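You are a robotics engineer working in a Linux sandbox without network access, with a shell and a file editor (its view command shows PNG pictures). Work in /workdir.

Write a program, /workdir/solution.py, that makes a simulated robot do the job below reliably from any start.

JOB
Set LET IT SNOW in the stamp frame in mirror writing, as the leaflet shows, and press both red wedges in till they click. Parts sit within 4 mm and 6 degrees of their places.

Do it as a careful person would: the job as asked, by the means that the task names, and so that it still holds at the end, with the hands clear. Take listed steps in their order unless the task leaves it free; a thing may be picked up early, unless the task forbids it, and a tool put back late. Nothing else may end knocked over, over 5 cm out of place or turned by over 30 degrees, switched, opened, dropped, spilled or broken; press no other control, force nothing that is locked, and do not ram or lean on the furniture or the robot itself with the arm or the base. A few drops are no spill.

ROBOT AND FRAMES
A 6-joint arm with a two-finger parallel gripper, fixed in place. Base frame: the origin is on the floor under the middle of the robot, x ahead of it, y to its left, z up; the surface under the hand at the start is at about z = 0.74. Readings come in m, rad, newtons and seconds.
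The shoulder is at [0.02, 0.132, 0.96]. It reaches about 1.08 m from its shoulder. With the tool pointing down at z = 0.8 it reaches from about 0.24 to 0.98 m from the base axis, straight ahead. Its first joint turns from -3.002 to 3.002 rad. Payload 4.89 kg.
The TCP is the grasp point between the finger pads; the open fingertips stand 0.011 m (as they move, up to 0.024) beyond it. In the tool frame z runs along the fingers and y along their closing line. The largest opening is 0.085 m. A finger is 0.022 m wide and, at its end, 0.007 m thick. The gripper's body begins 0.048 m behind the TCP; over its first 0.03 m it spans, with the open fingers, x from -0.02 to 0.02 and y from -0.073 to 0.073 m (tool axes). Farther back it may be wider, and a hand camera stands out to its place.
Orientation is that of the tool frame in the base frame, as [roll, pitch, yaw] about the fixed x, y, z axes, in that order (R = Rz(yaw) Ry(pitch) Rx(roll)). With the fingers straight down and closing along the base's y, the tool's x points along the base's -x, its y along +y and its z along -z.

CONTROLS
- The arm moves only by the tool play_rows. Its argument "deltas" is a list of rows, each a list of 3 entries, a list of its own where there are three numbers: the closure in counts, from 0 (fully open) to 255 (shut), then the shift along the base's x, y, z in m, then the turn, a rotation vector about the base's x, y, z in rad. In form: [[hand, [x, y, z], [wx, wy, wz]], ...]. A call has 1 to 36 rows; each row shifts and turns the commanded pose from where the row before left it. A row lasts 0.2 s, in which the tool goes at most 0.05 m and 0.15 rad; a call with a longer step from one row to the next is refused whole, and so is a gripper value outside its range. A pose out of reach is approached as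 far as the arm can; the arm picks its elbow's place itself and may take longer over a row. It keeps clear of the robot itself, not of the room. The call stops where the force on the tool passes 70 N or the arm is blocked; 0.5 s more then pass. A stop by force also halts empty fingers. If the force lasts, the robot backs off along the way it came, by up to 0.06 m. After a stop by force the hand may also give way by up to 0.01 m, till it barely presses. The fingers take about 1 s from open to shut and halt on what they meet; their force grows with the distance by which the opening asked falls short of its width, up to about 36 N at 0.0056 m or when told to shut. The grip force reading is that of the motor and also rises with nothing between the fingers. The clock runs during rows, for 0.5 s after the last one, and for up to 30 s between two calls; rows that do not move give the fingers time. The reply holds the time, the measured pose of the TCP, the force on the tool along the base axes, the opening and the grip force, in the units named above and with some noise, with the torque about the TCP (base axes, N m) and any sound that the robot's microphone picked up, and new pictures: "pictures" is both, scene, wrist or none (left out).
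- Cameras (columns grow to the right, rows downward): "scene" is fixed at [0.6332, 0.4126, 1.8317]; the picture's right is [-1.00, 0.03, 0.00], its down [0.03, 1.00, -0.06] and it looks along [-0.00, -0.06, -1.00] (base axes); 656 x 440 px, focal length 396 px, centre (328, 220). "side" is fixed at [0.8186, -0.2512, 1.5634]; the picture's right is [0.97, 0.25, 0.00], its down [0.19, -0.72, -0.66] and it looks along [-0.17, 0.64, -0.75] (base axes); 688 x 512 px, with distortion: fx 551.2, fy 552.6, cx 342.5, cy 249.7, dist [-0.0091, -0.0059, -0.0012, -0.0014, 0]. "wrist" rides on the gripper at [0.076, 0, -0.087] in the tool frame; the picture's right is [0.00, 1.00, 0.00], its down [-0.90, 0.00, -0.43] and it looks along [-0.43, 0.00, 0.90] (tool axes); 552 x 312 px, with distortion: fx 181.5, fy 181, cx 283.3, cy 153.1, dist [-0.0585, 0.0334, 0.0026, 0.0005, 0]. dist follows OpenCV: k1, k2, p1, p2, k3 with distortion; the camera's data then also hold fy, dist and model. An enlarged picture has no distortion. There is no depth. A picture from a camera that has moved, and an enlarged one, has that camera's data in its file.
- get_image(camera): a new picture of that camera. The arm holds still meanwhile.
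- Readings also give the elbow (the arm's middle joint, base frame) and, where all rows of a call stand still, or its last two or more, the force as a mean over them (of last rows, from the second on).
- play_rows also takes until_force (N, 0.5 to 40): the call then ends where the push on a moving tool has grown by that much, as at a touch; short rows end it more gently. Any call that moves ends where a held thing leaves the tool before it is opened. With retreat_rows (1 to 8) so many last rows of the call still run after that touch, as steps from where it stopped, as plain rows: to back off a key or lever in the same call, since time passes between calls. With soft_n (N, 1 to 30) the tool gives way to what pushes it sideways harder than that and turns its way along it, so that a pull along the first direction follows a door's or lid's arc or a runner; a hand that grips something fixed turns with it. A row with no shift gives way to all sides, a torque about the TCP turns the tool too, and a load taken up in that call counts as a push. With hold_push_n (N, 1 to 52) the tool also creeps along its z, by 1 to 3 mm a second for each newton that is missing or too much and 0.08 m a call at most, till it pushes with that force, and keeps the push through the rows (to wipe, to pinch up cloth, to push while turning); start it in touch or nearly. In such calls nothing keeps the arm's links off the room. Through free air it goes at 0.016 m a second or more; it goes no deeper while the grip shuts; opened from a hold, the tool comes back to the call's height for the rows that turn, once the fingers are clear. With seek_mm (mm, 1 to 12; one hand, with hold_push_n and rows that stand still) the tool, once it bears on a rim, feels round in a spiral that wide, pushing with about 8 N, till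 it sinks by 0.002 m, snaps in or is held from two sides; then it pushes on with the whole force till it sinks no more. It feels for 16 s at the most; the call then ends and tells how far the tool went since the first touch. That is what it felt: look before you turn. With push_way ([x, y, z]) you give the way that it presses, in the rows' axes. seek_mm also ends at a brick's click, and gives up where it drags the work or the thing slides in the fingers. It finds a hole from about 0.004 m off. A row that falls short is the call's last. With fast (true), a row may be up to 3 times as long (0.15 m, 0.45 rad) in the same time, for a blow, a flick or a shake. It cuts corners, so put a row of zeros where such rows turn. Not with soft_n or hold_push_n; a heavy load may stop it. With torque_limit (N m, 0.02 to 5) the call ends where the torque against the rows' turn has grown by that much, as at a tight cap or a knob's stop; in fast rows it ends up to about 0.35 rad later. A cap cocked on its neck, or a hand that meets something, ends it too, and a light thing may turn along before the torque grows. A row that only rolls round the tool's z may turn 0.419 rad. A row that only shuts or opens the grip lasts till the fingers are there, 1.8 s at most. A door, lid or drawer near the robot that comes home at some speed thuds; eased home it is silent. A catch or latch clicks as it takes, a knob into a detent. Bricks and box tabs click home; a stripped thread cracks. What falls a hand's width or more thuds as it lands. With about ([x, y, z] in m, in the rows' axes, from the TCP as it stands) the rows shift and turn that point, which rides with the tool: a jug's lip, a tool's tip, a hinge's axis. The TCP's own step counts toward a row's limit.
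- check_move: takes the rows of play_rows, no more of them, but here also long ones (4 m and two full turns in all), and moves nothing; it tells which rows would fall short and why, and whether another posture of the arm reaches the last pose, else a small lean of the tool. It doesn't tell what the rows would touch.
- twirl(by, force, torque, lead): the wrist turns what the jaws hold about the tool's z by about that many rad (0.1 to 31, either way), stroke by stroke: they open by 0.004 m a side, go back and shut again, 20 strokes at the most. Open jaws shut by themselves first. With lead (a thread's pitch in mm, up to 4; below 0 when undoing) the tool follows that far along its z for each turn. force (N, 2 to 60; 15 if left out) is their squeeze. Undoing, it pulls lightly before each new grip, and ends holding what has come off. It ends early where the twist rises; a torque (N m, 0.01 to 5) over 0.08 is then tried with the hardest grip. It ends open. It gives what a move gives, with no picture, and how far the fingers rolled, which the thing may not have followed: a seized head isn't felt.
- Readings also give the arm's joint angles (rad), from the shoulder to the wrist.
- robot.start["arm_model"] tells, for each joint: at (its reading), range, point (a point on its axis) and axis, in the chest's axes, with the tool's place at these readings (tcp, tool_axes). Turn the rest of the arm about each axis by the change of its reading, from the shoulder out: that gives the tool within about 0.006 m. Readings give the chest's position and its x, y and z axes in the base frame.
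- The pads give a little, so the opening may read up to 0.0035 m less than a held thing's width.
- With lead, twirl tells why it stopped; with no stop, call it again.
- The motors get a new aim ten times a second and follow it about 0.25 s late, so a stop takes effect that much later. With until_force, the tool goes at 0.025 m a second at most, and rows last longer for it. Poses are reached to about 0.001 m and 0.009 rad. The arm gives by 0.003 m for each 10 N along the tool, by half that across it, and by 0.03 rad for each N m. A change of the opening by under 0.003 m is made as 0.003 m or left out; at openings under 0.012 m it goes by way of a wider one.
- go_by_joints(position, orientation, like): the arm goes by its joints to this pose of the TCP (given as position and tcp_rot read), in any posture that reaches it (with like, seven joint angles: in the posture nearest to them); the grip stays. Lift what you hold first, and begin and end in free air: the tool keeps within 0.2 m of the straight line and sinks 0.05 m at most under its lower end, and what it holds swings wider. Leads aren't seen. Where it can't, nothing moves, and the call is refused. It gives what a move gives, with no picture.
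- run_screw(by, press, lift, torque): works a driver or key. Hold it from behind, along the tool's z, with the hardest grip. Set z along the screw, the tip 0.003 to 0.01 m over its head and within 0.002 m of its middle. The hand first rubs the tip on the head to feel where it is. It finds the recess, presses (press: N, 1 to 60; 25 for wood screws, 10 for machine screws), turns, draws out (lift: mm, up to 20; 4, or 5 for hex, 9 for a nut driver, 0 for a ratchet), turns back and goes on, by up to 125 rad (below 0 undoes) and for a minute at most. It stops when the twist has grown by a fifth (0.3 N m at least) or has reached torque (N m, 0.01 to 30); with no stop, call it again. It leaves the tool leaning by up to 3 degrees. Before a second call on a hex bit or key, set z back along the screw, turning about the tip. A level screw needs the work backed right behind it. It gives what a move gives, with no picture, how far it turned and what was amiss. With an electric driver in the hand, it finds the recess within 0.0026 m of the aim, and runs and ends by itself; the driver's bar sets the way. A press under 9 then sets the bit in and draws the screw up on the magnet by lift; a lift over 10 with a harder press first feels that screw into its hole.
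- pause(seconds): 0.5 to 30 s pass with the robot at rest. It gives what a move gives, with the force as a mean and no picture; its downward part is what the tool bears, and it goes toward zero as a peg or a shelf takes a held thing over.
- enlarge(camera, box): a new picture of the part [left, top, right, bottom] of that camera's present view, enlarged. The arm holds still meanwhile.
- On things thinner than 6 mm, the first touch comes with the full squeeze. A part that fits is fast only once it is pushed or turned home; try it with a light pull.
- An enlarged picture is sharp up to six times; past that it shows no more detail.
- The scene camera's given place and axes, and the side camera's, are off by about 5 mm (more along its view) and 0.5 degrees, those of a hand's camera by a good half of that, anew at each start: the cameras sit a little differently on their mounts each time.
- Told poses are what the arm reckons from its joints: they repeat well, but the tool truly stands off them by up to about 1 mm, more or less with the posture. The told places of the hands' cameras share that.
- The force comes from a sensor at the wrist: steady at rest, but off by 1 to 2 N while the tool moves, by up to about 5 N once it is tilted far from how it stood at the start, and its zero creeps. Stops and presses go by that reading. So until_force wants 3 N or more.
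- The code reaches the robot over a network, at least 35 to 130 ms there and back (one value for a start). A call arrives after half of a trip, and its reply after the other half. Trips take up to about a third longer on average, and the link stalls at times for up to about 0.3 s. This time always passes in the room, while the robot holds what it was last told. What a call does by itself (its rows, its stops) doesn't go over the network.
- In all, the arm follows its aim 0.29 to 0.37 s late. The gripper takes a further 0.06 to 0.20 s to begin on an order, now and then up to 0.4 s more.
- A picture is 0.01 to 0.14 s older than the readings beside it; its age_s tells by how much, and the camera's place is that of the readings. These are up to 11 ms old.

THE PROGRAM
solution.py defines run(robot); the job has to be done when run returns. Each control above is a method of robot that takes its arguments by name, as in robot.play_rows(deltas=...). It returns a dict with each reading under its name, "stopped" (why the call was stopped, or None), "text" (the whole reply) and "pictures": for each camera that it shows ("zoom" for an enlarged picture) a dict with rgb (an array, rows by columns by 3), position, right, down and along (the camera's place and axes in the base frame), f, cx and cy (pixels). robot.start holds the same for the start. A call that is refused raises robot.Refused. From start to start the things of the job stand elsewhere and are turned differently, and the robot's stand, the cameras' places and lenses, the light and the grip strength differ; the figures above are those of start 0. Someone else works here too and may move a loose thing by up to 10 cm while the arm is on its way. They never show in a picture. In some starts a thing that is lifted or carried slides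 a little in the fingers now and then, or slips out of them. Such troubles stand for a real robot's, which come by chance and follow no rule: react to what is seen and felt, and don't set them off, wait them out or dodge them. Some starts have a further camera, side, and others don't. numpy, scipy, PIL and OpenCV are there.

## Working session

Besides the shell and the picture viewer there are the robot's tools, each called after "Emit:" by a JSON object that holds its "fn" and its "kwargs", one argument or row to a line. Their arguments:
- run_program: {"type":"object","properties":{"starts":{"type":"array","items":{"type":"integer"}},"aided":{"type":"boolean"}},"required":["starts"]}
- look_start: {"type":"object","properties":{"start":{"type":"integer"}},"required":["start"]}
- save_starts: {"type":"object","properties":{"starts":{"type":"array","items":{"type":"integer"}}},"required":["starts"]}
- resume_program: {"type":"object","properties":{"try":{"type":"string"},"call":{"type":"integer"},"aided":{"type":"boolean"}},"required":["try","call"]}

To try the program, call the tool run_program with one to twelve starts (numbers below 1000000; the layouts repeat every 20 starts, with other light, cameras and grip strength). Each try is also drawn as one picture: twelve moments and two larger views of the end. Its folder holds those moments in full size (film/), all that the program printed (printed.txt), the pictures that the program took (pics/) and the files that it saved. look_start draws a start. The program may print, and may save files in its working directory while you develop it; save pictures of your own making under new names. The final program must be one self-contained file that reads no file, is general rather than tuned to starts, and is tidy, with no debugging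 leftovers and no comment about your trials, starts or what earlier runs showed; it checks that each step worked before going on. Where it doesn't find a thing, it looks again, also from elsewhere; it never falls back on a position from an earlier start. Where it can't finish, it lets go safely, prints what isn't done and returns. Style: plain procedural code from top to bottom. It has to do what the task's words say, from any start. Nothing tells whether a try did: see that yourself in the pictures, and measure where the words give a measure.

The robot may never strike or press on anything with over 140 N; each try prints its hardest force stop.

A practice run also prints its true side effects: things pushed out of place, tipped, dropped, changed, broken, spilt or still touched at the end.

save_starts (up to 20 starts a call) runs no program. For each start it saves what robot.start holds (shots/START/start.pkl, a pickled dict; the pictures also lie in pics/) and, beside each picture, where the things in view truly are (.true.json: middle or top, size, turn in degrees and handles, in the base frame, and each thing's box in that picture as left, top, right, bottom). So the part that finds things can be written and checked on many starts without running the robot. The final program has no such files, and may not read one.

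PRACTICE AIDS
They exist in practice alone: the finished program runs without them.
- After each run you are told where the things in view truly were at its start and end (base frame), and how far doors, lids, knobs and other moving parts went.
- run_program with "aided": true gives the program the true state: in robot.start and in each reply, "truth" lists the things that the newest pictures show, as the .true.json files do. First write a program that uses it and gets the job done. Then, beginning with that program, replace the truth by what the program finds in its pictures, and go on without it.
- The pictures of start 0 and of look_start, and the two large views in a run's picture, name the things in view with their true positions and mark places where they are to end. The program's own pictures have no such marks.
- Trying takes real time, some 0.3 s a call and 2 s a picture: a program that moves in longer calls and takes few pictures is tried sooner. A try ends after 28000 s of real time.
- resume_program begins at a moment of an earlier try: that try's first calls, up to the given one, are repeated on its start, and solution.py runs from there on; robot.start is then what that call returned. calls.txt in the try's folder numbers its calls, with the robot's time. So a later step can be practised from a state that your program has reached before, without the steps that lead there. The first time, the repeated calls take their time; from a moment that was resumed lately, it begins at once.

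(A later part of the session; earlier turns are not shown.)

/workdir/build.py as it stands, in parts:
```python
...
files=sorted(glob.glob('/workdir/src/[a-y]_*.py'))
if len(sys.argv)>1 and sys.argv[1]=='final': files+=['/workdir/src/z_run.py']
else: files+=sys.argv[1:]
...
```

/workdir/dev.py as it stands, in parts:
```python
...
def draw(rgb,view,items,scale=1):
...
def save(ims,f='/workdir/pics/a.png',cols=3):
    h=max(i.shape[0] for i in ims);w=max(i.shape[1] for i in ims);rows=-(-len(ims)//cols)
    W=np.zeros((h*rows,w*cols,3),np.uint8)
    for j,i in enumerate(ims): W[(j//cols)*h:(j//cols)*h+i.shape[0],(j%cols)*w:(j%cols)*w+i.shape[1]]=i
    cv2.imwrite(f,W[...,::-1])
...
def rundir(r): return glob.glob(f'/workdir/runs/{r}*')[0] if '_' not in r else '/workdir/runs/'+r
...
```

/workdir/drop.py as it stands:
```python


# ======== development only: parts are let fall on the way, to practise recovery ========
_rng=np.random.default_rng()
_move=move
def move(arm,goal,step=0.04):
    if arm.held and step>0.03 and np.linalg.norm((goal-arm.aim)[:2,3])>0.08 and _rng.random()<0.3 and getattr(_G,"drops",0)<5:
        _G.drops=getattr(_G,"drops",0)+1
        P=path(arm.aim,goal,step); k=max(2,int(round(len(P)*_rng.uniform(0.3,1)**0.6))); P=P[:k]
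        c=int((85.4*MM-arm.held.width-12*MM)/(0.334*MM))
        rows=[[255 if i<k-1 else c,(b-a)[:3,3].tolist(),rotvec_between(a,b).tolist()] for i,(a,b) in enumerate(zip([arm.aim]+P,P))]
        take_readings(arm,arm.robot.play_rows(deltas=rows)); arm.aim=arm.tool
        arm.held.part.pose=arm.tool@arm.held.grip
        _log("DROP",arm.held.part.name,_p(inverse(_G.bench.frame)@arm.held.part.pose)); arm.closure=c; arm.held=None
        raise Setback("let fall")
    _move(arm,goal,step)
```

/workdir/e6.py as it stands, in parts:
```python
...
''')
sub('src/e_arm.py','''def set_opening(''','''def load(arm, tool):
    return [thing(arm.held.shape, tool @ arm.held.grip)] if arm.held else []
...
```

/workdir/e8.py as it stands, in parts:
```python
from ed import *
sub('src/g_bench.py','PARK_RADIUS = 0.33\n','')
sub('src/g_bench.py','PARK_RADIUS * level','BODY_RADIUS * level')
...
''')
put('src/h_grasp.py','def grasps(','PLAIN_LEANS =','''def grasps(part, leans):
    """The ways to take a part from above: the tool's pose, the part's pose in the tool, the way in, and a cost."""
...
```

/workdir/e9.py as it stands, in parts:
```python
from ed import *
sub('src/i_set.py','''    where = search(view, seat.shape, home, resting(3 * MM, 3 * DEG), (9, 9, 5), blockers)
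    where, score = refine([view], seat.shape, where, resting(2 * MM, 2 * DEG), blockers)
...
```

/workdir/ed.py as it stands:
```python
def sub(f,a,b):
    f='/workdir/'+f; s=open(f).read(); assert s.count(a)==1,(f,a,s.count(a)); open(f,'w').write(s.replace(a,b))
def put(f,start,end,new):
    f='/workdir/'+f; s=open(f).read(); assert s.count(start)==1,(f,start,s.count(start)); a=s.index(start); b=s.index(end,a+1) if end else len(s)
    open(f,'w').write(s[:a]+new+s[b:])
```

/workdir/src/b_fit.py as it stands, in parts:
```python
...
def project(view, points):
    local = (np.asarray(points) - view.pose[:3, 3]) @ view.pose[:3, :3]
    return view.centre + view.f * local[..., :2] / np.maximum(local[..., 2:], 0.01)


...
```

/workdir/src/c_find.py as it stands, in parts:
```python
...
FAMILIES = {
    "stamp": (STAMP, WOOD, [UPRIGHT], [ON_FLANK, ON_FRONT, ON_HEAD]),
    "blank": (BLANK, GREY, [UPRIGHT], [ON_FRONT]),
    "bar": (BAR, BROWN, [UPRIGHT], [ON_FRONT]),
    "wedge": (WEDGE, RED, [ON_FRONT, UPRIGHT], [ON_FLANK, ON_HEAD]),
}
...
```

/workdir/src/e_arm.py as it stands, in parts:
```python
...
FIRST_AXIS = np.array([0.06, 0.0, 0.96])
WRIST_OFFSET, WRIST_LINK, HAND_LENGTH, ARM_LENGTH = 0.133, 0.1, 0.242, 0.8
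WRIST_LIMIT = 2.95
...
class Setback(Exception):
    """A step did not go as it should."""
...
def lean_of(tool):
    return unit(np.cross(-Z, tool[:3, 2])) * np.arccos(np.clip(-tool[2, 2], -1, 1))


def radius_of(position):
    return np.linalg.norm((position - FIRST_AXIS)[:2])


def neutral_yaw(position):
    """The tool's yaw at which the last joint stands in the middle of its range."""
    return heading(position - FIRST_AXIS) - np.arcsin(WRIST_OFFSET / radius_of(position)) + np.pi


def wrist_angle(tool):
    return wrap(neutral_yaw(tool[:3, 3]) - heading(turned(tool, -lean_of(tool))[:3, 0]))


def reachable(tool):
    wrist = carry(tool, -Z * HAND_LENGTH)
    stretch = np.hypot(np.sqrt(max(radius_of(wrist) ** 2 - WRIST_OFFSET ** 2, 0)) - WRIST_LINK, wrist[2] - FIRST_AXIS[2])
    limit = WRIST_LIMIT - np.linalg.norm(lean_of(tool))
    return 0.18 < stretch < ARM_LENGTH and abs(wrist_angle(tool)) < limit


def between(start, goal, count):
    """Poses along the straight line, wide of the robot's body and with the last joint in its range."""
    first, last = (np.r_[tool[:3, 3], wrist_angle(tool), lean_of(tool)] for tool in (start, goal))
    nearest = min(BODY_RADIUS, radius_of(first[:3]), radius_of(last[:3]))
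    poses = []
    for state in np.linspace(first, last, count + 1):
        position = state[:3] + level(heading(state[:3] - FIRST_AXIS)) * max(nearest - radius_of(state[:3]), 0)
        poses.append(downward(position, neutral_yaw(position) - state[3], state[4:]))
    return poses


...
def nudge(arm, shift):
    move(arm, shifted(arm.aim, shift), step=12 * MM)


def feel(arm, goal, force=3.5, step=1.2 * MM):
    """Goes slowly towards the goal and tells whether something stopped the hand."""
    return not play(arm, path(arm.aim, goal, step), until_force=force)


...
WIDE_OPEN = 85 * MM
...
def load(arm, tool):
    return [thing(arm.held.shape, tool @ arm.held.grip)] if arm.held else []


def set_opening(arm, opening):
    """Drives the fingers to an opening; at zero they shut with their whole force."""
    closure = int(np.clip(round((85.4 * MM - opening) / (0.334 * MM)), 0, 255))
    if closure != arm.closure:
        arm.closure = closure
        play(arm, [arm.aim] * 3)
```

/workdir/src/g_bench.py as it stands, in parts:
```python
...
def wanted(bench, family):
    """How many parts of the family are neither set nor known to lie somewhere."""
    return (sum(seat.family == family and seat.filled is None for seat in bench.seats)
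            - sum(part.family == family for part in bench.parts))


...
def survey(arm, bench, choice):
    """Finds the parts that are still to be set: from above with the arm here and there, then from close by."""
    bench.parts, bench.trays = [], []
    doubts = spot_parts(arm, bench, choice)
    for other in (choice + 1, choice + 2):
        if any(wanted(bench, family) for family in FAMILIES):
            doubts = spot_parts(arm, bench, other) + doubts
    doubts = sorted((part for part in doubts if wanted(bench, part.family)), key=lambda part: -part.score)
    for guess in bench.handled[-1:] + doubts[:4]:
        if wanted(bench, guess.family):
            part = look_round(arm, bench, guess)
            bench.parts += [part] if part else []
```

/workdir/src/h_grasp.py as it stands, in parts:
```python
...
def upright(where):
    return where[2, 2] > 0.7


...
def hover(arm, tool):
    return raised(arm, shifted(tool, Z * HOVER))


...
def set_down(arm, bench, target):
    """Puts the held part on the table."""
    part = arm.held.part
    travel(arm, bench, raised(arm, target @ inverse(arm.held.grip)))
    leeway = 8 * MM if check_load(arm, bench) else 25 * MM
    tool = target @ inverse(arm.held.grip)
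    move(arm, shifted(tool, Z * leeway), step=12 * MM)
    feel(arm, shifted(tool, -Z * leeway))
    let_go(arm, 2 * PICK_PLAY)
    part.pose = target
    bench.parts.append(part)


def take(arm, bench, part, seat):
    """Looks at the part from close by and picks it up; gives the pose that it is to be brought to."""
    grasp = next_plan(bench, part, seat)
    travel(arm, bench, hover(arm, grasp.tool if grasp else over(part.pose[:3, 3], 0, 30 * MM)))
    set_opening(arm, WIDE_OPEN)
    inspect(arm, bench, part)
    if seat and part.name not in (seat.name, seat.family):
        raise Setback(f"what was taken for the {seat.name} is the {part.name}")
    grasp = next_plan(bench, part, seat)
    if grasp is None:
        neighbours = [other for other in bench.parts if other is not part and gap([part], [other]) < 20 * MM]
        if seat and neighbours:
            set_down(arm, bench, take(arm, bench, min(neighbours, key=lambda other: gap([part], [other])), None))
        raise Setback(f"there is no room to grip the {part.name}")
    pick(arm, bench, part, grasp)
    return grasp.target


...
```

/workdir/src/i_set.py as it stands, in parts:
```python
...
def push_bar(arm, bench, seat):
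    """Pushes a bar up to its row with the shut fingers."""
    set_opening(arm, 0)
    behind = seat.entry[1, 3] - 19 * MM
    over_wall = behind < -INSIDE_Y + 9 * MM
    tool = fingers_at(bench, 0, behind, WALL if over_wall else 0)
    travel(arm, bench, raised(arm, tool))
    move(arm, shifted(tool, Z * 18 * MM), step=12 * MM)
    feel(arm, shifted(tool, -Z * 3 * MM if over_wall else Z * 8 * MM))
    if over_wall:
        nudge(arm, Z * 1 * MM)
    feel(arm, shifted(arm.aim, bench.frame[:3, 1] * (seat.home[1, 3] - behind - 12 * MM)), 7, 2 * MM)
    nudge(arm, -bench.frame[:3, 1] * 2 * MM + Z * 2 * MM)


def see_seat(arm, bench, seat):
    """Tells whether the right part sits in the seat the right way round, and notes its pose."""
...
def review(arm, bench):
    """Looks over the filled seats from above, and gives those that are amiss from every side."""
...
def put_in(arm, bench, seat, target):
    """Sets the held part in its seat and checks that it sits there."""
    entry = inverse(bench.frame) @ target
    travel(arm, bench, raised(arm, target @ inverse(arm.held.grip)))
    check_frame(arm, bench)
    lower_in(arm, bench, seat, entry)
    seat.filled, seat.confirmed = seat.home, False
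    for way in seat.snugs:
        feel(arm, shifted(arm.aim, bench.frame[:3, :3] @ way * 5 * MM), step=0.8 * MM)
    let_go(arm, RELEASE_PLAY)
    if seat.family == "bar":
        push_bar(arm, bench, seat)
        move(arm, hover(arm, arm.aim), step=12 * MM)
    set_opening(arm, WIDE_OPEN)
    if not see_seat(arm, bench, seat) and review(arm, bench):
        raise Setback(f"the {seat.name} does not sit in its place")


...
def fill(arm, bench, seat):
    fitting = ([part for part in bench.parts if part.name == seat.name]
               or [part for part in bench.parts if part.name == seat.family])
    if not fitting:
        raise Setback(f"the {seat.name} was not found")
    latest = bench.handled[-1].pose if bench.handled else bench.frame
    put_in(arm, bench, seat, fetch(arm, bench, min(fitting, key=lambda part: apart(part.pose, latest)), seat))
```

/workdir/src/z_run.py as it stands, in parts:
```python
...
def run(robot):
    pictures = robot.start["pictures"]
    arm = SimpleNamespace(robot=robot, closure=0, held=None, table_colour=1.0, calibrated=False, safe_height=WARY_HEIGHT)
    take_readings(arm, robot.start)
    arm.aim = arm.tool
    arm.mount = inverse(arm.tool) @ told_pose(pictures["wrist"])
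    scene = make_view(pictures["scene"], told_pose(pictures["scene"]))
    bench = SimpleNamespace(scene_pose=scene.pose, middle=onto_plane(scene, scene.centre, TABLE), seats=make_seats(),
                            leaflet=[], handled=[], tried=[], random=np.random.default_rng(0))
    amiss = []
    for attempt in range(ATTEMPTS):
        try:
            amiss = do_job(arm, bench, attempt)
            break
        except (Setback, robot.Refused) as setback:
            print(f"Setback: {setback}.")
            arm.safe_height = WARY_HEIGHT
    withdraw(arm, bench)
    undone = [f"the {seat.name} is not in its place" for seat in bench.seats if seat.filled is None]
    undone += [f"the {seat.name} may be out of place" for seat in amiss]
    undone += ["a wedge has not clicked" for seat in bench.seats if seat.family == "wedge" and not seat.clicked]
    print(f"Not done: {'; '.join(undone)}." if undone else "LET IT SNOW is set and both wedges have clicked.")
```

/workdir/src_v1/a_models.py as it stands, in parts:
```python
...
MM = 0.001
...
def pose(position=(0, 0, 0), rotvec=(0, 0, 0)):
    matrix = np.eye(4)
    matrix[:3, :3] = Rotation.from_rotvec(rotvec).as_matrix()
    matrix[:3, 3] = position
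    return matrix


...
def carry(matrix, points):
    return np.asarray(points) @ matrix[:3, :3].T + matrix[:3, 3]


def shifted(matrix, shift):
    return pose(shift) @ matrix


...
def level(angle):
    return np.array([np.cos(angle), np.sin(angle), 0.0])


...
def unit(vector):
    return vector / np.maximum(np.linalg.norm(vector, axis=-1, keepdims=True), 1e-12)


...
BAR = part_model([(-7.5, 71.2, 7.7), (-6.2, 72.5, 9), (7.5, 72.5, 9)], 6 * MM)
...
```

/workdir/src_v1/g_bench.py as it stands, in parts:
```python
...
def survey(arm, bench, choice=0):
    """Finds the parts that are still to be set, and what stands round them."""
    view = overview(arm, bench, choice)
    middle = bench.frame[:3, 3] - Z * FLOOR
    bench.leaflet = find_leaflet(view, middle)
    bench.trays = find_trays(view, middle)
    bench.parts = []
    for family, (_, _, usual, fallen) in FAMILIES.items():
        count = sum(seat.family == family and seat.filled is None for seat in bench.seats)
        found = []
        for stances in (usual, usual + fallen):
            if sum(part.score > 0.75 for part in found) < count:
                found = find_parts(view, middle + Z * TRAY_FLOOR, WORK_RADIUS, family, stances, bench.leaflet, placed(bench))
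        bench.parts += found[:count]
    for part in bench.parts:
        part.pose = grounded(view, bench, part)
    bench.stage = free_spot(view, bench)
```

```bash
cd /workdir && cat > solution.py <<'E'
def run(robot):
    print({k:robot.start[k] for k in ("position","tcp_rot","joint angles","wrist_force") if k in robot.start}, list(robot.start))
    rows=[[255,[0,0,0.011],[0,0,0]]]*3
    print(robot.check_move(deltas=rows)["text"][:400])
    for i in range(2):
        r=robot.play_rows(deltas=rows); print(r["text"][:600])
    r=robot.play_rows(deltas=[[255,[0,0,0],[0,0,0]]]*3); print(r["position"],r["tcp_rot"])
E
```

```text
(no output)
```

Emit:
{"fn": "resume_program", "kwargs": {
  "try": "027_start48",
  "call": 269
}}

```text
start 48: the program ran to its end; ended at 442 s after 4 calls; force stops 0; side effects: sort t is still touched; picture: runs/028_start48/film.png
truly, at the start (base frame, m): stamp frame middle [0.489, 0.409, 0.749], turned -25.0 degrees; letter l stamp middle [0.339, 0.613, 0.759], turned -41.0 degrees; letter e stamp middle [0.807, 0.207, 0.759], turned 49.0 degrees; letter t stamp middle [0.307, 0.704, 0.759], turned 95.0 degrees; blank spacer middle [0.72, 0.245, 0.757], turned 85.0 degrees; letter i stamp middle [0.805, 0.268, 0.759], turned -10.0 degrees; letter t stamp middle [0.248, 0.657, 0.759], turned -7.0 degrees; snowflake stamp middle [0.427, 0.601, 0.759], turned -43.0 degrees; letter s stamp middle [0.749, 0.174, 0.759], turned -42.0 degrees; letter n stamp middle [0.486, 0.652, 0.759], turned -6.0 degrees; letter o stamp middle [0.664, 0.311, 0.759], turned 78.0 degrees; letter w stamp middle [0.365, 0.655, 0.759], turned -158.0 degrees; snowflake stamp middle [0.653, 0.252, 0.759], turned -44.0 degrees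; spacing bar middle [0.413, 0.715, 0.752], turned -47.0 degrees; spacing bar middle [0.807, 0.321, 0.752], turned -40.0 degrees; locking wedge middle [0.546, 0.61, 0.748], turned -133.0 degrees
truly, at the end (base frame, m): stamp frame middle [0.489, 0.409, 0.749], turned -25.0 degrees; letter l stamp middle [0.562, 0.422, 0.76], turned -25.0 degrees; letter e stamp middle [0.54, 0.432, 0.76], turned -24.0 degrees; letter t stamp middle [0.489, 0.511, 0.806], turned -27.0 degrees; blank spacer middle [0.495, 0.45, 0.758], turned -22.0 degrees; letter i stamp middle [0.473, 0.462, 0.76], turned -23.0 degrees; letter t stamp middle [0.518, 0.441, 0.76], turned -23.0 degrees; snowflake stamp middle [0.427, 0.601, 0.759], turned -43.0 degrees; letter s stamp middle [0.749, 0.174, 0.759], turned -42.0 degrees; letter n stamp middle [0.486, 0.652, 0.759], turned -6.0 degrees; letter o stamp middle [0.664, 0.311, 0.759], turned 78.0 degrees; letter w stamp middle [0.365, 0.655, 0.759], turned -158.0 degrees; snowflake stamp middle [0.653, 0.252, 0.759], turned -44.0 degrees; spacing bar middle [0.413, 0.715, 0.752], turned -47.0 degrees; spacing bar middle [0.807, 0.321, 0.752], turned -40.0 degrees; locking wedge middle [0.546, 0.61, 0.748], turned -133.0 degrees
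{'position': [0.5005, 0.5257, 0.7668], 'tcp_rot': [-3.1, -0.958, -2.297], 'joint angles': [0.726, 1.499, 0.0, 0.08, 0.627, 1.71, -0.068], 'wrist_force': [-1.4, -0.6, -1.7]} ['stopped', 'text', 'clock', 'position', 'tcp_rot', 'wrist_force', 'mean force', 'moment', 'grip_width', 'grip_force', 'joint angles', 'elbow', "joints allow a turn about the tool's z of", 'chest position', 'chest axes', 'pictures', 'arm_model']
would fall short: row 3 (row 3: joint 3 at its end (1 is at the shoulder); short by 0.011 m and 0.0 rad; no clear posture reaches the last pose from here; it does with the tool turned by [0.419, -0.087, -0.297] rad about the base axes)
clock: 438.6
position: [0.5005, 0.5256, 0.788]
tcp_rot: [-3.098, -0.958, -2.297]
wrist_force: [-0.9, -0.9, -1.5]
moment: [0.0, 0.02, 0.15]
grip_width: 0.03
grip_force: 39.9
joint angles: [0.726, 1.499, 0.0, 0.026, 0.574, 1.71, -0.068]
elbow: [0.3721, 0.287, 0.9909]
out of reach, approached as far as the arm can: row 3 (row 3: joint 3 at its end (1 is at the shoulder); short by 0.011 m and 0.0 rad)
joints allow a turn about the tool's z of: [2.967, -2.967]
chest position: [-0.0001, -0.0001, 0.96]
chest axes: [[1.0, 0.0, 0.0], [0.0, 1.0, 0.0], [0.0, 0.0, 1.0]]
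clock: 440.1
position: [0.4994, 0.5237, 0.8213]
tcp_rot: [-3.098, -0.955, -2.297]
wrist_force: [-1.5, -0.5, -2.4]
moment: [-0.11, 0.02, 0.21]
grip_width: 0.03
grip_force: 39.7
joint angles: [0.726, 1.459, 0.0, 0.021, 0.532, 1.71, -0.07]
elbow: [0.3709, 0.2861, 1.007]
joints allow a turn about the tool's z of: [0.0, 0.0]
chest position: [-0.0001, -0.0001, 0.96]
chest axes: [[1.0, 0.0, 0.0], [0.0, 1.0, 0.0], [0.0, 0.0, 1.0]]
[0.4992, 0.5239, 0.821] [-3.098, -0.955, -2.297]
```

```bash
cd /workdir && python3 - <<'E'
from ed import *
put('src/e_arm.py','def reachable(tool):','def between','''def reachable(tool):
    wrist = carry(tool, -Z * HAND_LENGTH)
    if radius_of(wrist) < 1.5 * WRIST_OFFSET:
        return False
    side = level(neutral_yaw(wrist) - np.pi / 2)
    stretch = np.linalg.norm(wrist - WRIST_OFFSET * side - WRIST_LINK * unit(np.cross(tool[:3, 2], side)) - FIRST_AXIS)
    return 0.18 < stretch < ARM_LENGTH and abs(wrist_angle(tool)) < WRIST_LIMIT - np.linalg.norm(lean_of(tool))


''')
E
python3 - <<'E'
exec(open('/workdir/dev.py').read())
def st(p,r):
    tool=pose(p,Rotation.from_euler('xyz',r).as_rotvec())
    wrist = carry(tool, -Z * HAND_LENGTH); side = level(neutral_yaw(wrist) - np.pi / 2)
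    return np.linalg.norm(wrist - WRIST_OFFSET * side - WRIST_LINK * unit(np.cross(tool[:3, 2], side)) - FIRST_AXIS)
L=lambda e:np.sqrt(.425**2+.3922**2+2*.425*.3922*np.cos(e))
print(st([0.5005, 0.5257, 0.7668],[-3.1, -0.958, -2.297]),L(.08))
print(st([0.4089, 0.2461, 1.0208],[3.142,0,-3.141]),L(2.037))
E
python3 - <<'E'
exec(open('/workdir/dev.py').read())
ims=[]
for r,n in [('026_start57',1),('026_start57',2),('027_start46',3)]:
    V,fam,g,floor,known,res,truth,F=pickle.load(open(rundir(r)+f'/stray{n}.pkl','rb'))
    for v in V:
        v=SimpleNamespace(**v); v.rgb=v.rgb.astype(np.float32)
        ends=project(v,carry(res,[[.07,0,0],[-.07,0,0]])); 
        e=min(ends,key=lambda p:-np.linalg.norm(p-v.size/2)*0+0) 
        im=np.uint8(np.clip(v.rgb*170,0,255))
        ims.append(draw(im,v,[(BAR,res,'')]) if 0 else im)
save(ims)
E
```

```text
0.8162518345135057 0.8165473806400363
0.4303432705877605 0.4296470372183348
```

View /workdir/pics/a.png

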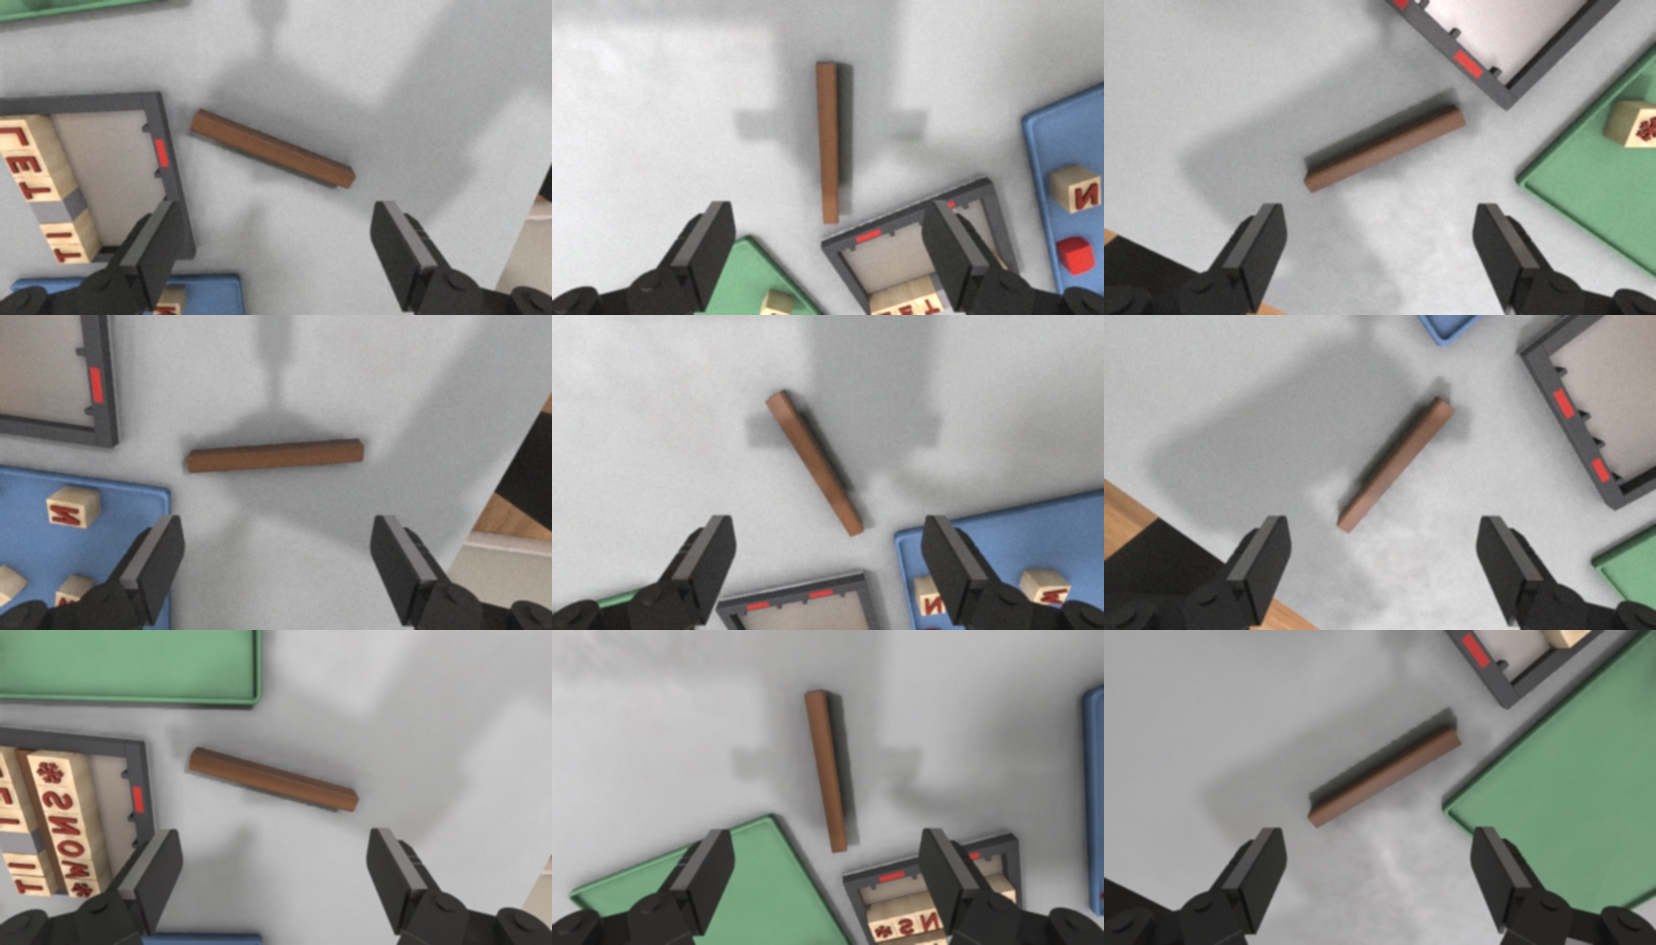

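```bash
cd /workdir && python3 - <<'E'
from ed import *
sub('src/i_set.py','''    nudge(arm, -bench.frame[:3, 1] * 2 * MM + Z * 2 * MM)
''','''    nudge(arm, -bench.frame[:3, 1] * 5 * MM)
    move(arm, hover(arm, arm.aim), step=12 * MM)
''')
sub('src/i_set.py','''    if seat.family == "bar":
        push_bar(arm, bench, seat)
        move(arm, hover(arm, arm.aim), step=12 * MM)
    set_opening(arm, WIDE_OPEN)
    if not see_seat(arm, bench, seat) and review(arm, bench):
        raise Setback(f"the {seat.name} does not sit in its place")
''','''    for _ in range(3 if seat.family == "bar" else 1):
        if seat.family == "bar":
            push_bar(arm, bench, seat)
        set_opening(arm, WIDE_OPEN)
        if see_seat(arm, bench, seat) or not review(arm, bench):
            return
    raise Setback(f"the {seat.name} does not sit in its place")
''')
sub('src/i_set.py','''               or [part for part in bench.parts if part.name == seat.family])''','''               or [part for part in bench.parts if part.family == seat.family and not upright(part.pose)])''')
sub('src/h_grasp.py','''    if seat and part.name not in (seat.name, seat.family):''','''    if seat and upright(part.pose) and part.name != seat.name:''')
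sub('src/h_grasp.py','''    move(arm, shifted(tool, Z * leeway), step=12 * MM)
    feel(arm, shifted(tool, -Z * leeway))
''','''    if not feel(arm, shifted(tool, Z * leeway), 5, 4 * MM):
        feel(arm, shifted(tool, -Z * leeway))
''')
sub('src/g_bench.py','''    bench.parts, bench.trays = [], []
''','''    bench.parts = []
''')
sub('src/g_bench.py','''        if any(wanted(bench, family) for family in FAMILIES):''','''        if len(bench.trays) < 2 or any(wanted(bench, family) for family in FAMILIES):''')
sub('src/z_run.py','leaflet=[], handled=[]','leaflet=[], trays=[], handled=[]')
E
python3 build.py src/z_run.py dbg.py drop.py && python3 -c "import solution"
```

```text
(no output)
```

Emit:
{"fn": "run_program", "kwargs": {
  "starts": [51,52,53,54,55,56,60,50],
  "aided": true
}}

```text
start 51: the program ran to its end; ended at 1264 s after 893 calls; force stops 0; side effects: none; picture: runs/029_start51/film.png
truly, at the start (base frame, m): stamp frame middle [0.597, -0.217, 0.749], turned -92.0 degrees; letter l stamp middle [0.528, 0.047, 0.759], turned 1.0 degrees; letter e stamp middle [0.618, -0.573, 0.759], turned -33.0 degrees; letter t stamp middle [0.672, -0.081, 0.754], turned 87.0 degrees; blank spacer middle [0.506, -0.478, 0.757], turned -11.0 degrees; letter i stamp middle [0.647, -0.451, 0.759], turned 100.0 degrees; letter t stamp middle [0.577, 0.061, 0.759], turned -153.0 degrees; snowflake stamp middle [0.646, -0.01, 0.759], turned 4.0 degrees; letter s stamp middle [0.594, -0.442, 0.759], turned 105.0 degrees; letter n stamp middle [0.517, 0.147, 0.759], turned 49.0 degrees; letter o stamp middle [0.676, -0.336, 0.754], turned -135.0 degrees; letter w stamp middle [0.535, 0.004, 0.759], turned -91.0 degrees; snowflake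 stamp middle [0.576, -0.394, 0.759], turned 56.0 degrees; spacing bar middle [0.693, 0.085, 0.752], turned -90.0 degrees; spacing bar middle [0.699, -0.503, 0.752], turned -90.0 degrees; locking wedge middle [0.7, -0.021, 0.753], turned -141.0 degrees
truly, at the end (base frame, m): stamp frame middle [0.597, -0.217, 0.749], turned -92.0 degrees; letter l stamp middle [0.637, -0.28, 0.76], turned -92.0 degrees; letter e stamp middle [0.638, -0.256, 0.76], turned -92.0 degrees; letter t stamp middle [0.641, -0.159, 0.76], turned -92.0 degrees; blank spacer middle [0.64, -0.208, 0.758], turned -92.0 degrees; letter i stamp middle [0.64, -0.183, 0.76], turned 88.0 degrees; letter t stamp middle [0.639, -0.232, 0.76], turned -92.0 degrees; snowflake stamp middle [0.593, -0.157, 0.76], turned -92.0 degrees; letter s stamp middle [0.59, -0.254, 0.76], turned 88.0 degrees; letter n stamp middle [0.591, -0.23, 0.76], turned -92.0 degrees; letter o stamp middle [0.592, -0.206, 0.76], turned 88.0 degrees; letter w stamp middle [0.593, -0.182, 0.76], turned -92.0 degrees; snowflake stamp middle [0.589, -0.278, 0.76], turned 88.0 degrees; spacing bar middle [0.615, -0.218, 0.754], turned -92.0 degrees; spacing bar middle [0.567, -0.216, 0.754], turned -92.0 degrees; locking wedge middle [0.547, -0.251, 0.758], turned 88.0 degrees
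Setback: let fall.
Setback: let fall.
Setback: let fall.
Setback: let fall.
Setback: let fall.
LET IT SNOW is set and both wedges have clicked.

start 52: the program ran to its end; ended at 1197 s after 798 calls; force stops 0; side effects: none; picture: runs/029_start52/film.png
truly, at the start (base frame, m): stamp frame middle [0.635, 0.316, 0.749], turned 83.0 degrees; letter l stamp middle [0.468, 0.673, 0.759], turned -37.0 degrees; letter e stamp middle [0.92, 0.148, 0.759], turned -84.0 degrees; letter t stamp middle [0.442, 0.629, 0.759], turned 140.0 degrees; blank spacer middle [0.805, 0.117, 0.757], turned -47.0 degrees; letter i stamp middle [0.846, 0.017, 0.759], turned 111.0 degrees; letter t stamp middle [0.417, 0.567, 0.759], turned -153.0 degrees; snowflake stamp middle [0.554, 0.52, 0.759], turned -112.0 degrees; letter s stamp middle [0.809, 0.062, 0.759], turned 174.0 degrees; letter n stamp middle [0.509, 0.422, 0.759], turned 71.0 degrees; letter o stamp middle [0.833, 0.217, 0.759], turned -131.0 degrees; letter w stamp middle [0.442, 0.466, 0.759], turned 14.0 degrees; snowflake stamp middle [0.877, 0.183, 0.759], turned -163.0 degrees; spacing bar middle [0.554, 0.587, 0.752], turned 141.0 degrees; spacing bar middle [0.933, 0.199, 0.752], turned -49.0 degrees; locking wedge middle [0.343, 0.519, 0.753], turned -52.0 degrees
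truly, at the end (base frame, m): stamp frame middle [0.635, 0.316, 0.749], turned 83.0 degrees; letter l stamp middle [0.601, 0.382, 0.76], turned 83.0 degrees; letter e stamp middle [0.598, 0.358, 0.76], turned 83.0 degrees; letter t stamp middle [0.586, 0.262, 0.76], turned 83.0 degrees; blank spacer middle [0.592, 0.31, 0.758], turned -97.0 degrees; letter i stamp middle [0.589, 0.286, 0.76], turned -97.0 degrees; letter t stamp middle [0.595, 0.334, 0.76], turned 83.0 degrees; snowflake stamp middle [0.649, 0.376, 0.76], turned -97.0 degrees; letter s stamp middle [0.646, 0.352, 0.76], turned -97.0 degrees; letter n stamp middle [0.643, 0.328, 0.76], turned 83.0 degrees; letter o stamp middle [0.64, 0.304, 0.76], turned -97.0 degrees; letter w stamp middle [0.637, 0.28, 0.76], turned 83.0 degrees; snowflake stamp middle [0.634, 0.255, 0.76], turned -97.0 degrees; spacing bar middle [0.618, 0.318, 0.754], turned -97.0 degrees; spacing bar middle [0.665, 0.312, 0.754], turned 83.0 degrees; locking wedge middle [0.679, 0.274, 0.758], turned 83.0 degrees
Setback: let fall.
Setback: let fall.
Setback: let fall.
Setback: let fall.
Setback: let fall.
LET IT SNOW is set and both wedges have clicked.

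start 53: the program ran to its end; ended at 1258 s after 894 calls; force stops 0; side effects: none; picture: runs/029_start53/film.png
truly, at the start (base frame, m): stamp frame middle [0.615, -0.21, 0.749], turned -91.0 degrees; letter l stamp middle [0.539, 0.045, 0.759], turned 157.0 degrees; letter e stamp middle [0.657, -0.413, 0.759], turned 166.0 degrees; letter t stamp middle [0.605, 0.009, 0.759], turned -59.0 degrees; blank spacer middle [0.63, -0.589, 0.757], turned -88.0 degrees; letter i stamp middle [0.624, -0.521, 0.759], turned -8.0 degrees; letter t stamp middle [0.532, 0.119, 0.759], turned 34.0 degrees; snowflake stamp middle [0.609, 0.134, 0.759], turned 164.0 degrees; letter s stamp middle [0.528, -0.558, 0.759], turned 45.0 degrees; letter n stamp middle [0.597, -0.042, 0.759], turned 170.0 degrees; letter o stamp middle [0.511, -0.394, 0.759], turned -56.0 degrees; letter w stamp middle [0.626, 0.063, 0.759], turned 43.0 degrees; snowflake stamp middle [0.581, -0.34, 0.754], turned 11.0 degrees; spacing bar middle [0.7, 0.072, 0.752], turned -82.0 degrees; spacing bar middle [0.706, -0.509, 0.752], turned -88.0 degrees; locking wedge middle [0.68, 0.0, 0.753], turned 97.0 degrees
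truly, at the end (base frame, m): stamp frame middle [0.615, -0.21, 0.749], turned -91.0 degrees; letter l stamp middle [0.655, -0.272, 0.76], turned -91.0 degrees; letter e stamp middle [0.656, -0.248, 0.76], turned -91.0 degrees; letter t stamp middle [0.658, -0.152, 0.76], turned -91.0 degrees; blank spacer middle [0.657, -0.2, 0.758], turned -91.0 degrees; letter i stamp middle [0.657, -0.176, 0.76], turned -91.0 degrees; letter t stamp middle [0.656, -0.224, 0.76], turned -91.0 degrees; snowflake stamp middle [0.61, -0.15, 0.76], turned 89.0 degrees; letter s stamp middle [0.608, -0.247, 0.76], turned 89.0 degrees; letter n stamp middle [0.608, -0.223, 0.76], turned 89.0 degrees; letter o stamp middle [0.609, -0.199, 0.76], turned -91.0 degrees; letter w stamp middle [0.609, -0.175, 0.76], turned -91.0 degrees; snowflake stamp middle [0.607, -0.271, 0.76], turned 89.0 degrees; spacing bar middle [0.633, -0.211, 0.754], turned -91.0 degrees; spacing bar middle [0.585, -0.21, 0.754], turned -91.0 degrees; locking wedge middle [0.565, -0.245, 0.758], turned -92.0 degrees
Setback: let fall.
Setback: let fall.
Setback: let fall.
Setback: the bar slipped out of the fingers.
Setback: let fall.
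Setback: let fall.
Setback: the wedge slipped out of the fingers.
Setback: the wedge slipped out of the fingers.
LET IT SNOW is set and both wedges have clicked.

start 54: the program ran to its end; ended at 1158 s after 785 calls; force stops 0; side effects: none; picture: runs/029_start54/film.png
truly, at the start (base frame, m): stamp frame middle [0.464, 0.389, 0.749], turned 48.0 degrees; letter l stamp middle [0.291, 0.495, 0.759], turned -14.0 degrees; letter e stamp middle [0.685, 0.112, 0.759], turned -16.0 degrees; letter t stamp middle [0.264, 0.68, 0.759], turned -130.0 degrees; blank spacer middle [0.547, 0.291, 0.752], turned -157.0 degrees; letter i stamp middle [0.648, 0.393, 0.754], turned -133.0 degrees; letter t stamp middle [0.21, 0.551, 0.759], turned -93.0 degrees; snowflake stamp middle [0.375, 0.584, 0.759], turned -29.0 degrees; letter s stamp middle [0.665, 0.206, 0.759], turned 72.0 degrees; letter n stamp middle [0.331, 0.554, 0.759], turned 19.0 degrees; letter o stamp middle [0.638, 0.311, 0.759], turned 65.0 degrees; letter w stamp middle [0.323, 0.652, 0.759], turned -103.0 degrees; snowflake stamp middle [0.721, 0.368, 0.759], turned 45.0 degrees; spacing bar middle [0.334, 0.692, 0.752], turned -33.0 degrees; spacing bar middle [0.781, 0.194, 0.752], turned 44.0 degrees; locking wedge middle [0.256, 0.639, 0.753], turned -46.0 degrees
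truly, at the end (base frame, m): stamp frame middle [0.464, 0.389, 0.749], turned 48.0 degrees; letter l stamp middle [0.473, 0.463, 0.76], turned 48.0 degrees; letter e stamp middle [0.457, 0.445, 0.76], turned 48.0 degrees; letter t stamp middle [0.393, 0.373, 0.76], turned 48.0 degrees; blank spacer middle [0.425, 0.409, 0.758], turned -132.0 degrees; letter i stamp middle [0.409, 0.391, 0.76], turned -132.0 degrees; letter t stamp middle [0.441, 0.427, 0.76], turned 48.0 degrees; snowflake stamp middle [0.509, 0.431, 0.76], turned -132.0 degrees; letter s stamp middle [0.493, 0.413, 0.76], turned -132.0 degrees; letter n stamp middle [0.477, 0.395, 0.76], turned 48.0 degrees; letter o stamp middle [0.461, 0.377, 0.76], turned 48.0 degrees; letter w stamp middle [0.445, 0.359, 0.76], turned 48.0 degrees; snowflake stamp middle [0.429, 0.341, 0.76], turned 48.0 degrees; spacing bar middle [0.451, 0.402, 0.753], turned -132.0 degrees; spacing bar middle [0.487, 0.37, 0.754], turned 48.0 degrees; locking wedge middle [0.476, 0.33, 0.758], turned 48.0 degrees
Setback: let fall.
Setback: let fall.
Setback: let fall.
Setback: let fall.
Setback: let fall.
LET IT SNOW is set and both wedges have clicked.

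start 55: the program ran to its end; ended at 1342 s after 925 calls; force stops 0; side effects: none; picture: runs/029_start55/film.png
truly, at the start (base frame, m): stamp frame middle [0.723, 0.401, 0.749], turned 149.0 degrees; letter l stamp middle [0.474, 0.544, 0.759], turned 28.0 degrees; letter e stamp middle [0.865, 0.078, 0.759], turned 142.0 degrees; letter t stamp middle [0.511, 0.613, 0.759], turned 176.0 degrees; blank spacer middle [0.962, 0.123, 0.757], turned 37.0 degrees; letter i stamp middle [0.872, 0.297, 0.759], turned -131.0 degrees; letter t stamp middle [0.44, 0.574, 0.759], turned -34.0 degrees; snowflake stamp middle [0.55, 0.571, 0.759], turned 49.0 degrees; letter s stamp middle [0.889, 0.13, 0.759], turned 143.0 degrees; letter n stamp middle [0.594, 0.523, 0.759], turned 88.0 degrees; letter o stamp middle [0.841, 0.251, 0.759], turned -41.0 degrees; letter w stamp middle [0.524, 0.379, 0.754], turned 90.0 degrees; snowflake stamp middle [0.753, 0.172, 0.759], turned 171.0 degrees; spacing bar middle [0.542, 0.65, 0.752], turned -33.0 degrees; spacing bar middle [0.955, 0.235, 0.752], turned -45.0 degrees; locking wedge middle [0.455, 0.483, 0.753], turned 101.0 degrees
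truly, at the end (base frame, m): stamp frame middle [0.723, 0.401, 0.749], turned 149.0 degrees; letter l stamp middle [0.649, 0.397, 0.76], turned 149.0 degrees; letter e stamp middle [0.669, 0.385, 0.76], turned 149.0 degrees; letter t stamp middle [0.753, 0.334, 0.76], turned 149.0 degrees; blank spacer middle [0.71, 0.36, 0.758], turned -31.0 degrees; letter i stamp middle [0.731, 0.347, 0.76], turned 149.0 degrees; letter t stamp middle [0.69, 0.372, 0.76], turned 149.0 degrees; snowflake stamp middle [0.777, 0.375, 0.76], turned -31.0 degrees; letter s stamp middle [0.694, 0.426, 0.76], turned 149.0 degrees; letter n stamp middle [0.714, 0.413, 0.76], turned -31.0 degrees; letter o stamp middle [0.735, 0.401, 0.76], turned -31.0 degrees; letter w stamp middle [0.756, 0.388, 0.76], turned 149.0 degrees; snowflake stamp middle [0.673, 0.438, 0.76], turned 149.0 degrees; spacing bar middle [0.738, 0.427, 0.754], turned -31.0 degrees; spacing bar middle [0.713, 0.386, 0.754], turned -31.0 degrees; locking wedge middle [0.779, 0.424, 0.758], turned -31.0 degrees
Setback: let fall.
Setback: let fall.
Setback: let fall.
Setback: let fall.
Setback: let fall.
LET IT SNOW is set and both wedges have clicked.

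start 56: the program ran to its end; ended at 1162 s after 764 calls; force stops 0; side effects: none; picture: runs/029_start56/film.png
truly, at the start (base frame, m): stamp frame middle [0.696, 0.544, 0.749], turned 156.0 degrees; letter l stamp middle [0.415, 0.592, 0.759], turned -34.0 degrees; letter e stamp middle [0.826, 0.331, 0.759], turned 142.0 degrees; letter t stamp middle [0.525, 0.682, 0.759], turned -152.0 degrees; blank spacer middle [0.88, 0.209, 0.757], turned -171.0 degrees; letter i stamp middle [0.873, 0.295, 0.759], turned -88.0 degrees; letter t stamp middle [0.362, 0.704, 0.759], turned 156.0 degrees; snowflake stamp middle [0.489, 0.591, 0.759], turned 72.0 degrees; letter s stamp middle [0.855, 0.166, 0.759], turned 47.0 degrees; letter n stamp middle [0.452, 0.549, 0.759], turned -150.0 degrees; letter o stamp middle [0.783, 0.359, 0.759], turned 105.0 degrees; letter w stamp middle [0.4, 0.673, 0.759], turned 5.0 degrees; snowflake stamp middle [0.734, 0.395, 0.754], turned 136.0 degrees; spacing bar middle [0.523, 0.748, 0.752], turned -45.0 degrees; spacing bar middle [0.921, 0.351, 0.752], turned -45.0 degrees; locking wedge middle [0.457, 0.735, 0.753], turned -7.0 degrees
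truly, at the end (base frame, m): stamp frame middle [0.696, 0.544, 0.749], turned 156.0 degrees; letter l stamp middle [0.623, 0.531, 0.76], turned 156.0 degrees; letter e stamp middle [0.645, 0.521, 0.76], turned 156.0 degrees; letter t stamp middle [0.734, 0.482, 0.76], turned 156.0 degrees; blank spacer middle [0.689, 0.502, 0.758], turned 156.0 degrees; letter i stamp middle [0.711, 0.492, 0.76], turned 156.0 degrees; letter t stamp middle [0.667, 0.511, 0.76], turned 156.0 degrees; snowflake stamp middle [0.753, 0.526, 0.76], turned -24.0 degrees; letter s stamp middle [0.664, 0.565, 0.76], turned -24.0 degrees; letter n stamp middle [0.686, 0.555, 0.76], turned 156.0 degrees; letter o stamp middle [0.708, 0.546, 0.76], turned -24.0 degrees; letter w stamp middle [0.73, 0.536, 0.76], turned 156.0 degrees; snowflake stamp middle [0.642, 0.575, 0.76], turned 156.0 degrees; spacing bar middle [0.708, 0.572, 0.754], turned 156.0 degrees; spacing bar middle [0.688, 0.528, 0.754], turned -24.0 degrees; locking wedge middle [0.683, 0.604, 0.758], turned 156.0 degrees
Setback: let fall.
Setback: let fall.
Setback: let fall.
Setback: let fall.
Setback: let fall.
LET IT SNOW is set and both wedges have clicked.

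start 60: the program ran to its end; ended at 1618 s after 1663 calls; force stops 0; side effects: none; picture: runs/029_start60/film.png
truly, at the start (base frame, m): stamp frame middle [0.642, 0.411, 0.749], turned 132.0 degrees; letter l stamp middle [0.482, 0.471, 0.759], turned -106.0 degrees; letter e stamp middle [0.843, 0.279, 0.759], turned -177.0 degrees; letter t stamp middle [0.371, 0.577, 0.759], turned 4.0 degrees; blank spacer middle [0.829, 0.205, 0.757], turned -161.0 degrees; letter i stamp middle [0.837, 0.407, 0.754], turned -48.0 degrees; letter t stamp middle [0.407, 0.611, 0.759], turned -127.0 degrees; snowflake stamp middle [0.534, 0.573, 0.759], turned -37.0 degrees; letter s stamp middle [0.871, 0.1, 0.759], turned -69.0 degrees; letter n stamp middle [0.438, 0.659, 0.759], turned -150.0 degrees; letter o stamp middle [0.823, 0.138, 0.759], turned 11.0 degrees; letter w stamp middle [0.454, 0.59, 0.759], turned -134.0 degrees; snowflake stamp middle [0.894, 0.146, 0.759], turned -152.0 degrees; spacing bar middle [0.51, 0.722, 0.752], turned 139.0 degrees; spacing bar middle [0.948, 0.258, 0.752], turned -44.0 degrees; locking wedge middle [0.617, 0.625, 0.753], turned -51.0 degrees
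truly, at the end (base frame, m): stamp frame middle [0.642, 0.411, 0.749], turned 132.0 degrees; letter l stamp middle [0.57, 0.428, 0.76], turned 132.0 degrees; letter e stamp middle [0.586, 0.41, 0.76], turned 132.0 degrees; letter t stamp middle [0.602, 0.393, 0.76], turned 132.0 degrees; blank spacer middle [0.618, 0.375, 0.758], turned -48.0 degrees; letter i stamp middle [0.634, 0.357, 0.76], turned -48.0 degrees; letter t stamp middle [0.652, 0.339, 0.76], turned 132.0 degrees; snowflake stamp middle [0.606, 0.46, 0.76], turned -48.0 degrees; letter s stamp middle [0.622, 0.443, 0.76], turned -48.0 degrees; letter n stamp middle [0.639, 0.425, 0.76], turned 133.0 degrees; letter o stamp middle [0.655, 0.407, 0.76], turned -47.0 degrees; letter w stamp middle [0.672, 0.389, 0.76], turned 133.0 degrees; snowflake stamp middle [0.688, 0.371, 0.76], turned 133.0 degrees; spacing bar middle [0.665, 0.431, 0.754], turned -47.0 degrees; spacing bar middle [0.629, 0.399, 0.754], turned -47.0 degrees; locking wedge middle [0.617, 0.625, 0.753], turned -51.0 degrees
Setback: let fall.
Setback: let fall.
Setback: let fall.
Setback: let fall.
Setback: the I is not where it was seen.
Setback: let fall.
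Setback: the fingers met something beside the wedge.
Setback: the fingers met something beside the wedge.
Setback: the fingers met something beside the wedge.
Setback: the fingers met something beside the wedge.
Setback: the fingers met something beside the wedge.
Setback: the fingers met something beside the wedge.
Setback: the fingers met something beside the wedge.
Setback: the fingers met something beside the wedge.
Setback: the fingers met something beside the wedge.
Setback: the fingers met something beside the wedge.
Setback: the fingers met something beside the wedge.
Setback: the fingers met something beside the wedge.
Setback: the fingers met something beside the wedge.
Setback: the fingers met something beside the wedge.
Not done: the wedge is not in its place; the wedge is not in its place; a wedge has not clicked; a wedge has not clicked.

start 50: the program ran to its end; ended at 1347 s after 939 calls; force stops 0; side effects: none; picture: runs/029_start50/film.png
truly, at the start (base frame, m): stamp frame middle [0.654, 0.419, 0.749], turned -41.0 degrees; letter l stamp middle [0.464, 0.564, 0.759], turned 74.0 degrees; letter e stamp middle [0.908, 0.207, 0.759], turned -174.0 degrees; letter t stamp middle [0.4, 0.644, 0.759], turned 110.0 degrees; blank spacer middle [0.793, 0.296, 0.757], turned 38.0 degrees; letter i stamp middle [0.949, 0.281, 0.759], turned -120.0 degrees; letter t stamp middle [0.349, 0.617, 0.759], turned 84.0 degrees; snowflake stamp middle [0.589, 0.64, 0.759], turned 132.0 degrees; letter s stamp middle [0.86, 0.112, 0.759], turned -71.0 degrees; letter n stamp middle [0.472, 0.492, 0.759], turned -138.0 degrees; letter o stamp middle [0.723, 0.312, 0.754], turned -52.0 degrees; letter w stamp middle [0.409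, 0.522, 0.759], turned 37.0 degrees; snowflake stamp middle [0.881, 0.253, 0.759], turned -15.0 degrees; spacing bar middle [0.505, 0.723, 0.752], turned 131.0 degrees; spacing bar middle [0.855, 0.289, 0.752], turned -129.0 degrees; locking wedge middle [0.44, 0.618, 0.753], turned -126.0 degrees
truly, at the end (base frame, m): stamp frame middle [0.654, 0.419, 0.749], turned -41.0 degrees; letter l stamp middle [0.728, 0.411, 0.76], turned -41.0 degrees; letter e stamp middle [0.71, 0.427, 0.76], turned -41.0 degrees; letter t stamp middle [0.692, 0.442, 0.76], turned -41.0 degrees; blank spacer middle [0.674, 0.458, 0.758], turned -41.0 degrees; letter i stamp middle [0.655, 0.474, 0.76], turned 139.0 degrees; letter t stamp middle [0.637, 0.491, 0.76], turned -41.0 degrees; snowflake stamp middle [0.696, 0.375, 0.76], turned 139.0 degrees; letter s stamp middle [0.678, 0.39, 0.76], turned -41.0 degrees; letter n stamp middle [0.66, 0.406, 0.76], turned 139.0 degrees; letter o stamp middle [0.642, 0.422, 0.76], turned -41.0 degrees; letter w stamp middle [0.624, 0.438, 0.76], turned -41.0 degrees; snowflake stamp middle [0.605, 0.454, 0.76], turned -41.0 degrees; spacing bar middle [0.666, 0.433, 0.754], turned -41.0 degrees; spacing bar middle [0.635, 0.397, 0.754], turned 139.0 degrees; locking wedge middle [0.595, 0.406, 0.758], turned 139.0 degrees
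Setback: the I does not go down into its place.
Setback: let fall.
Setback: let fall.
Setback: let fall.
Setback: let fall.
Setback: let fall.
LET IT SNOW is set and both wedges have clicked.
```

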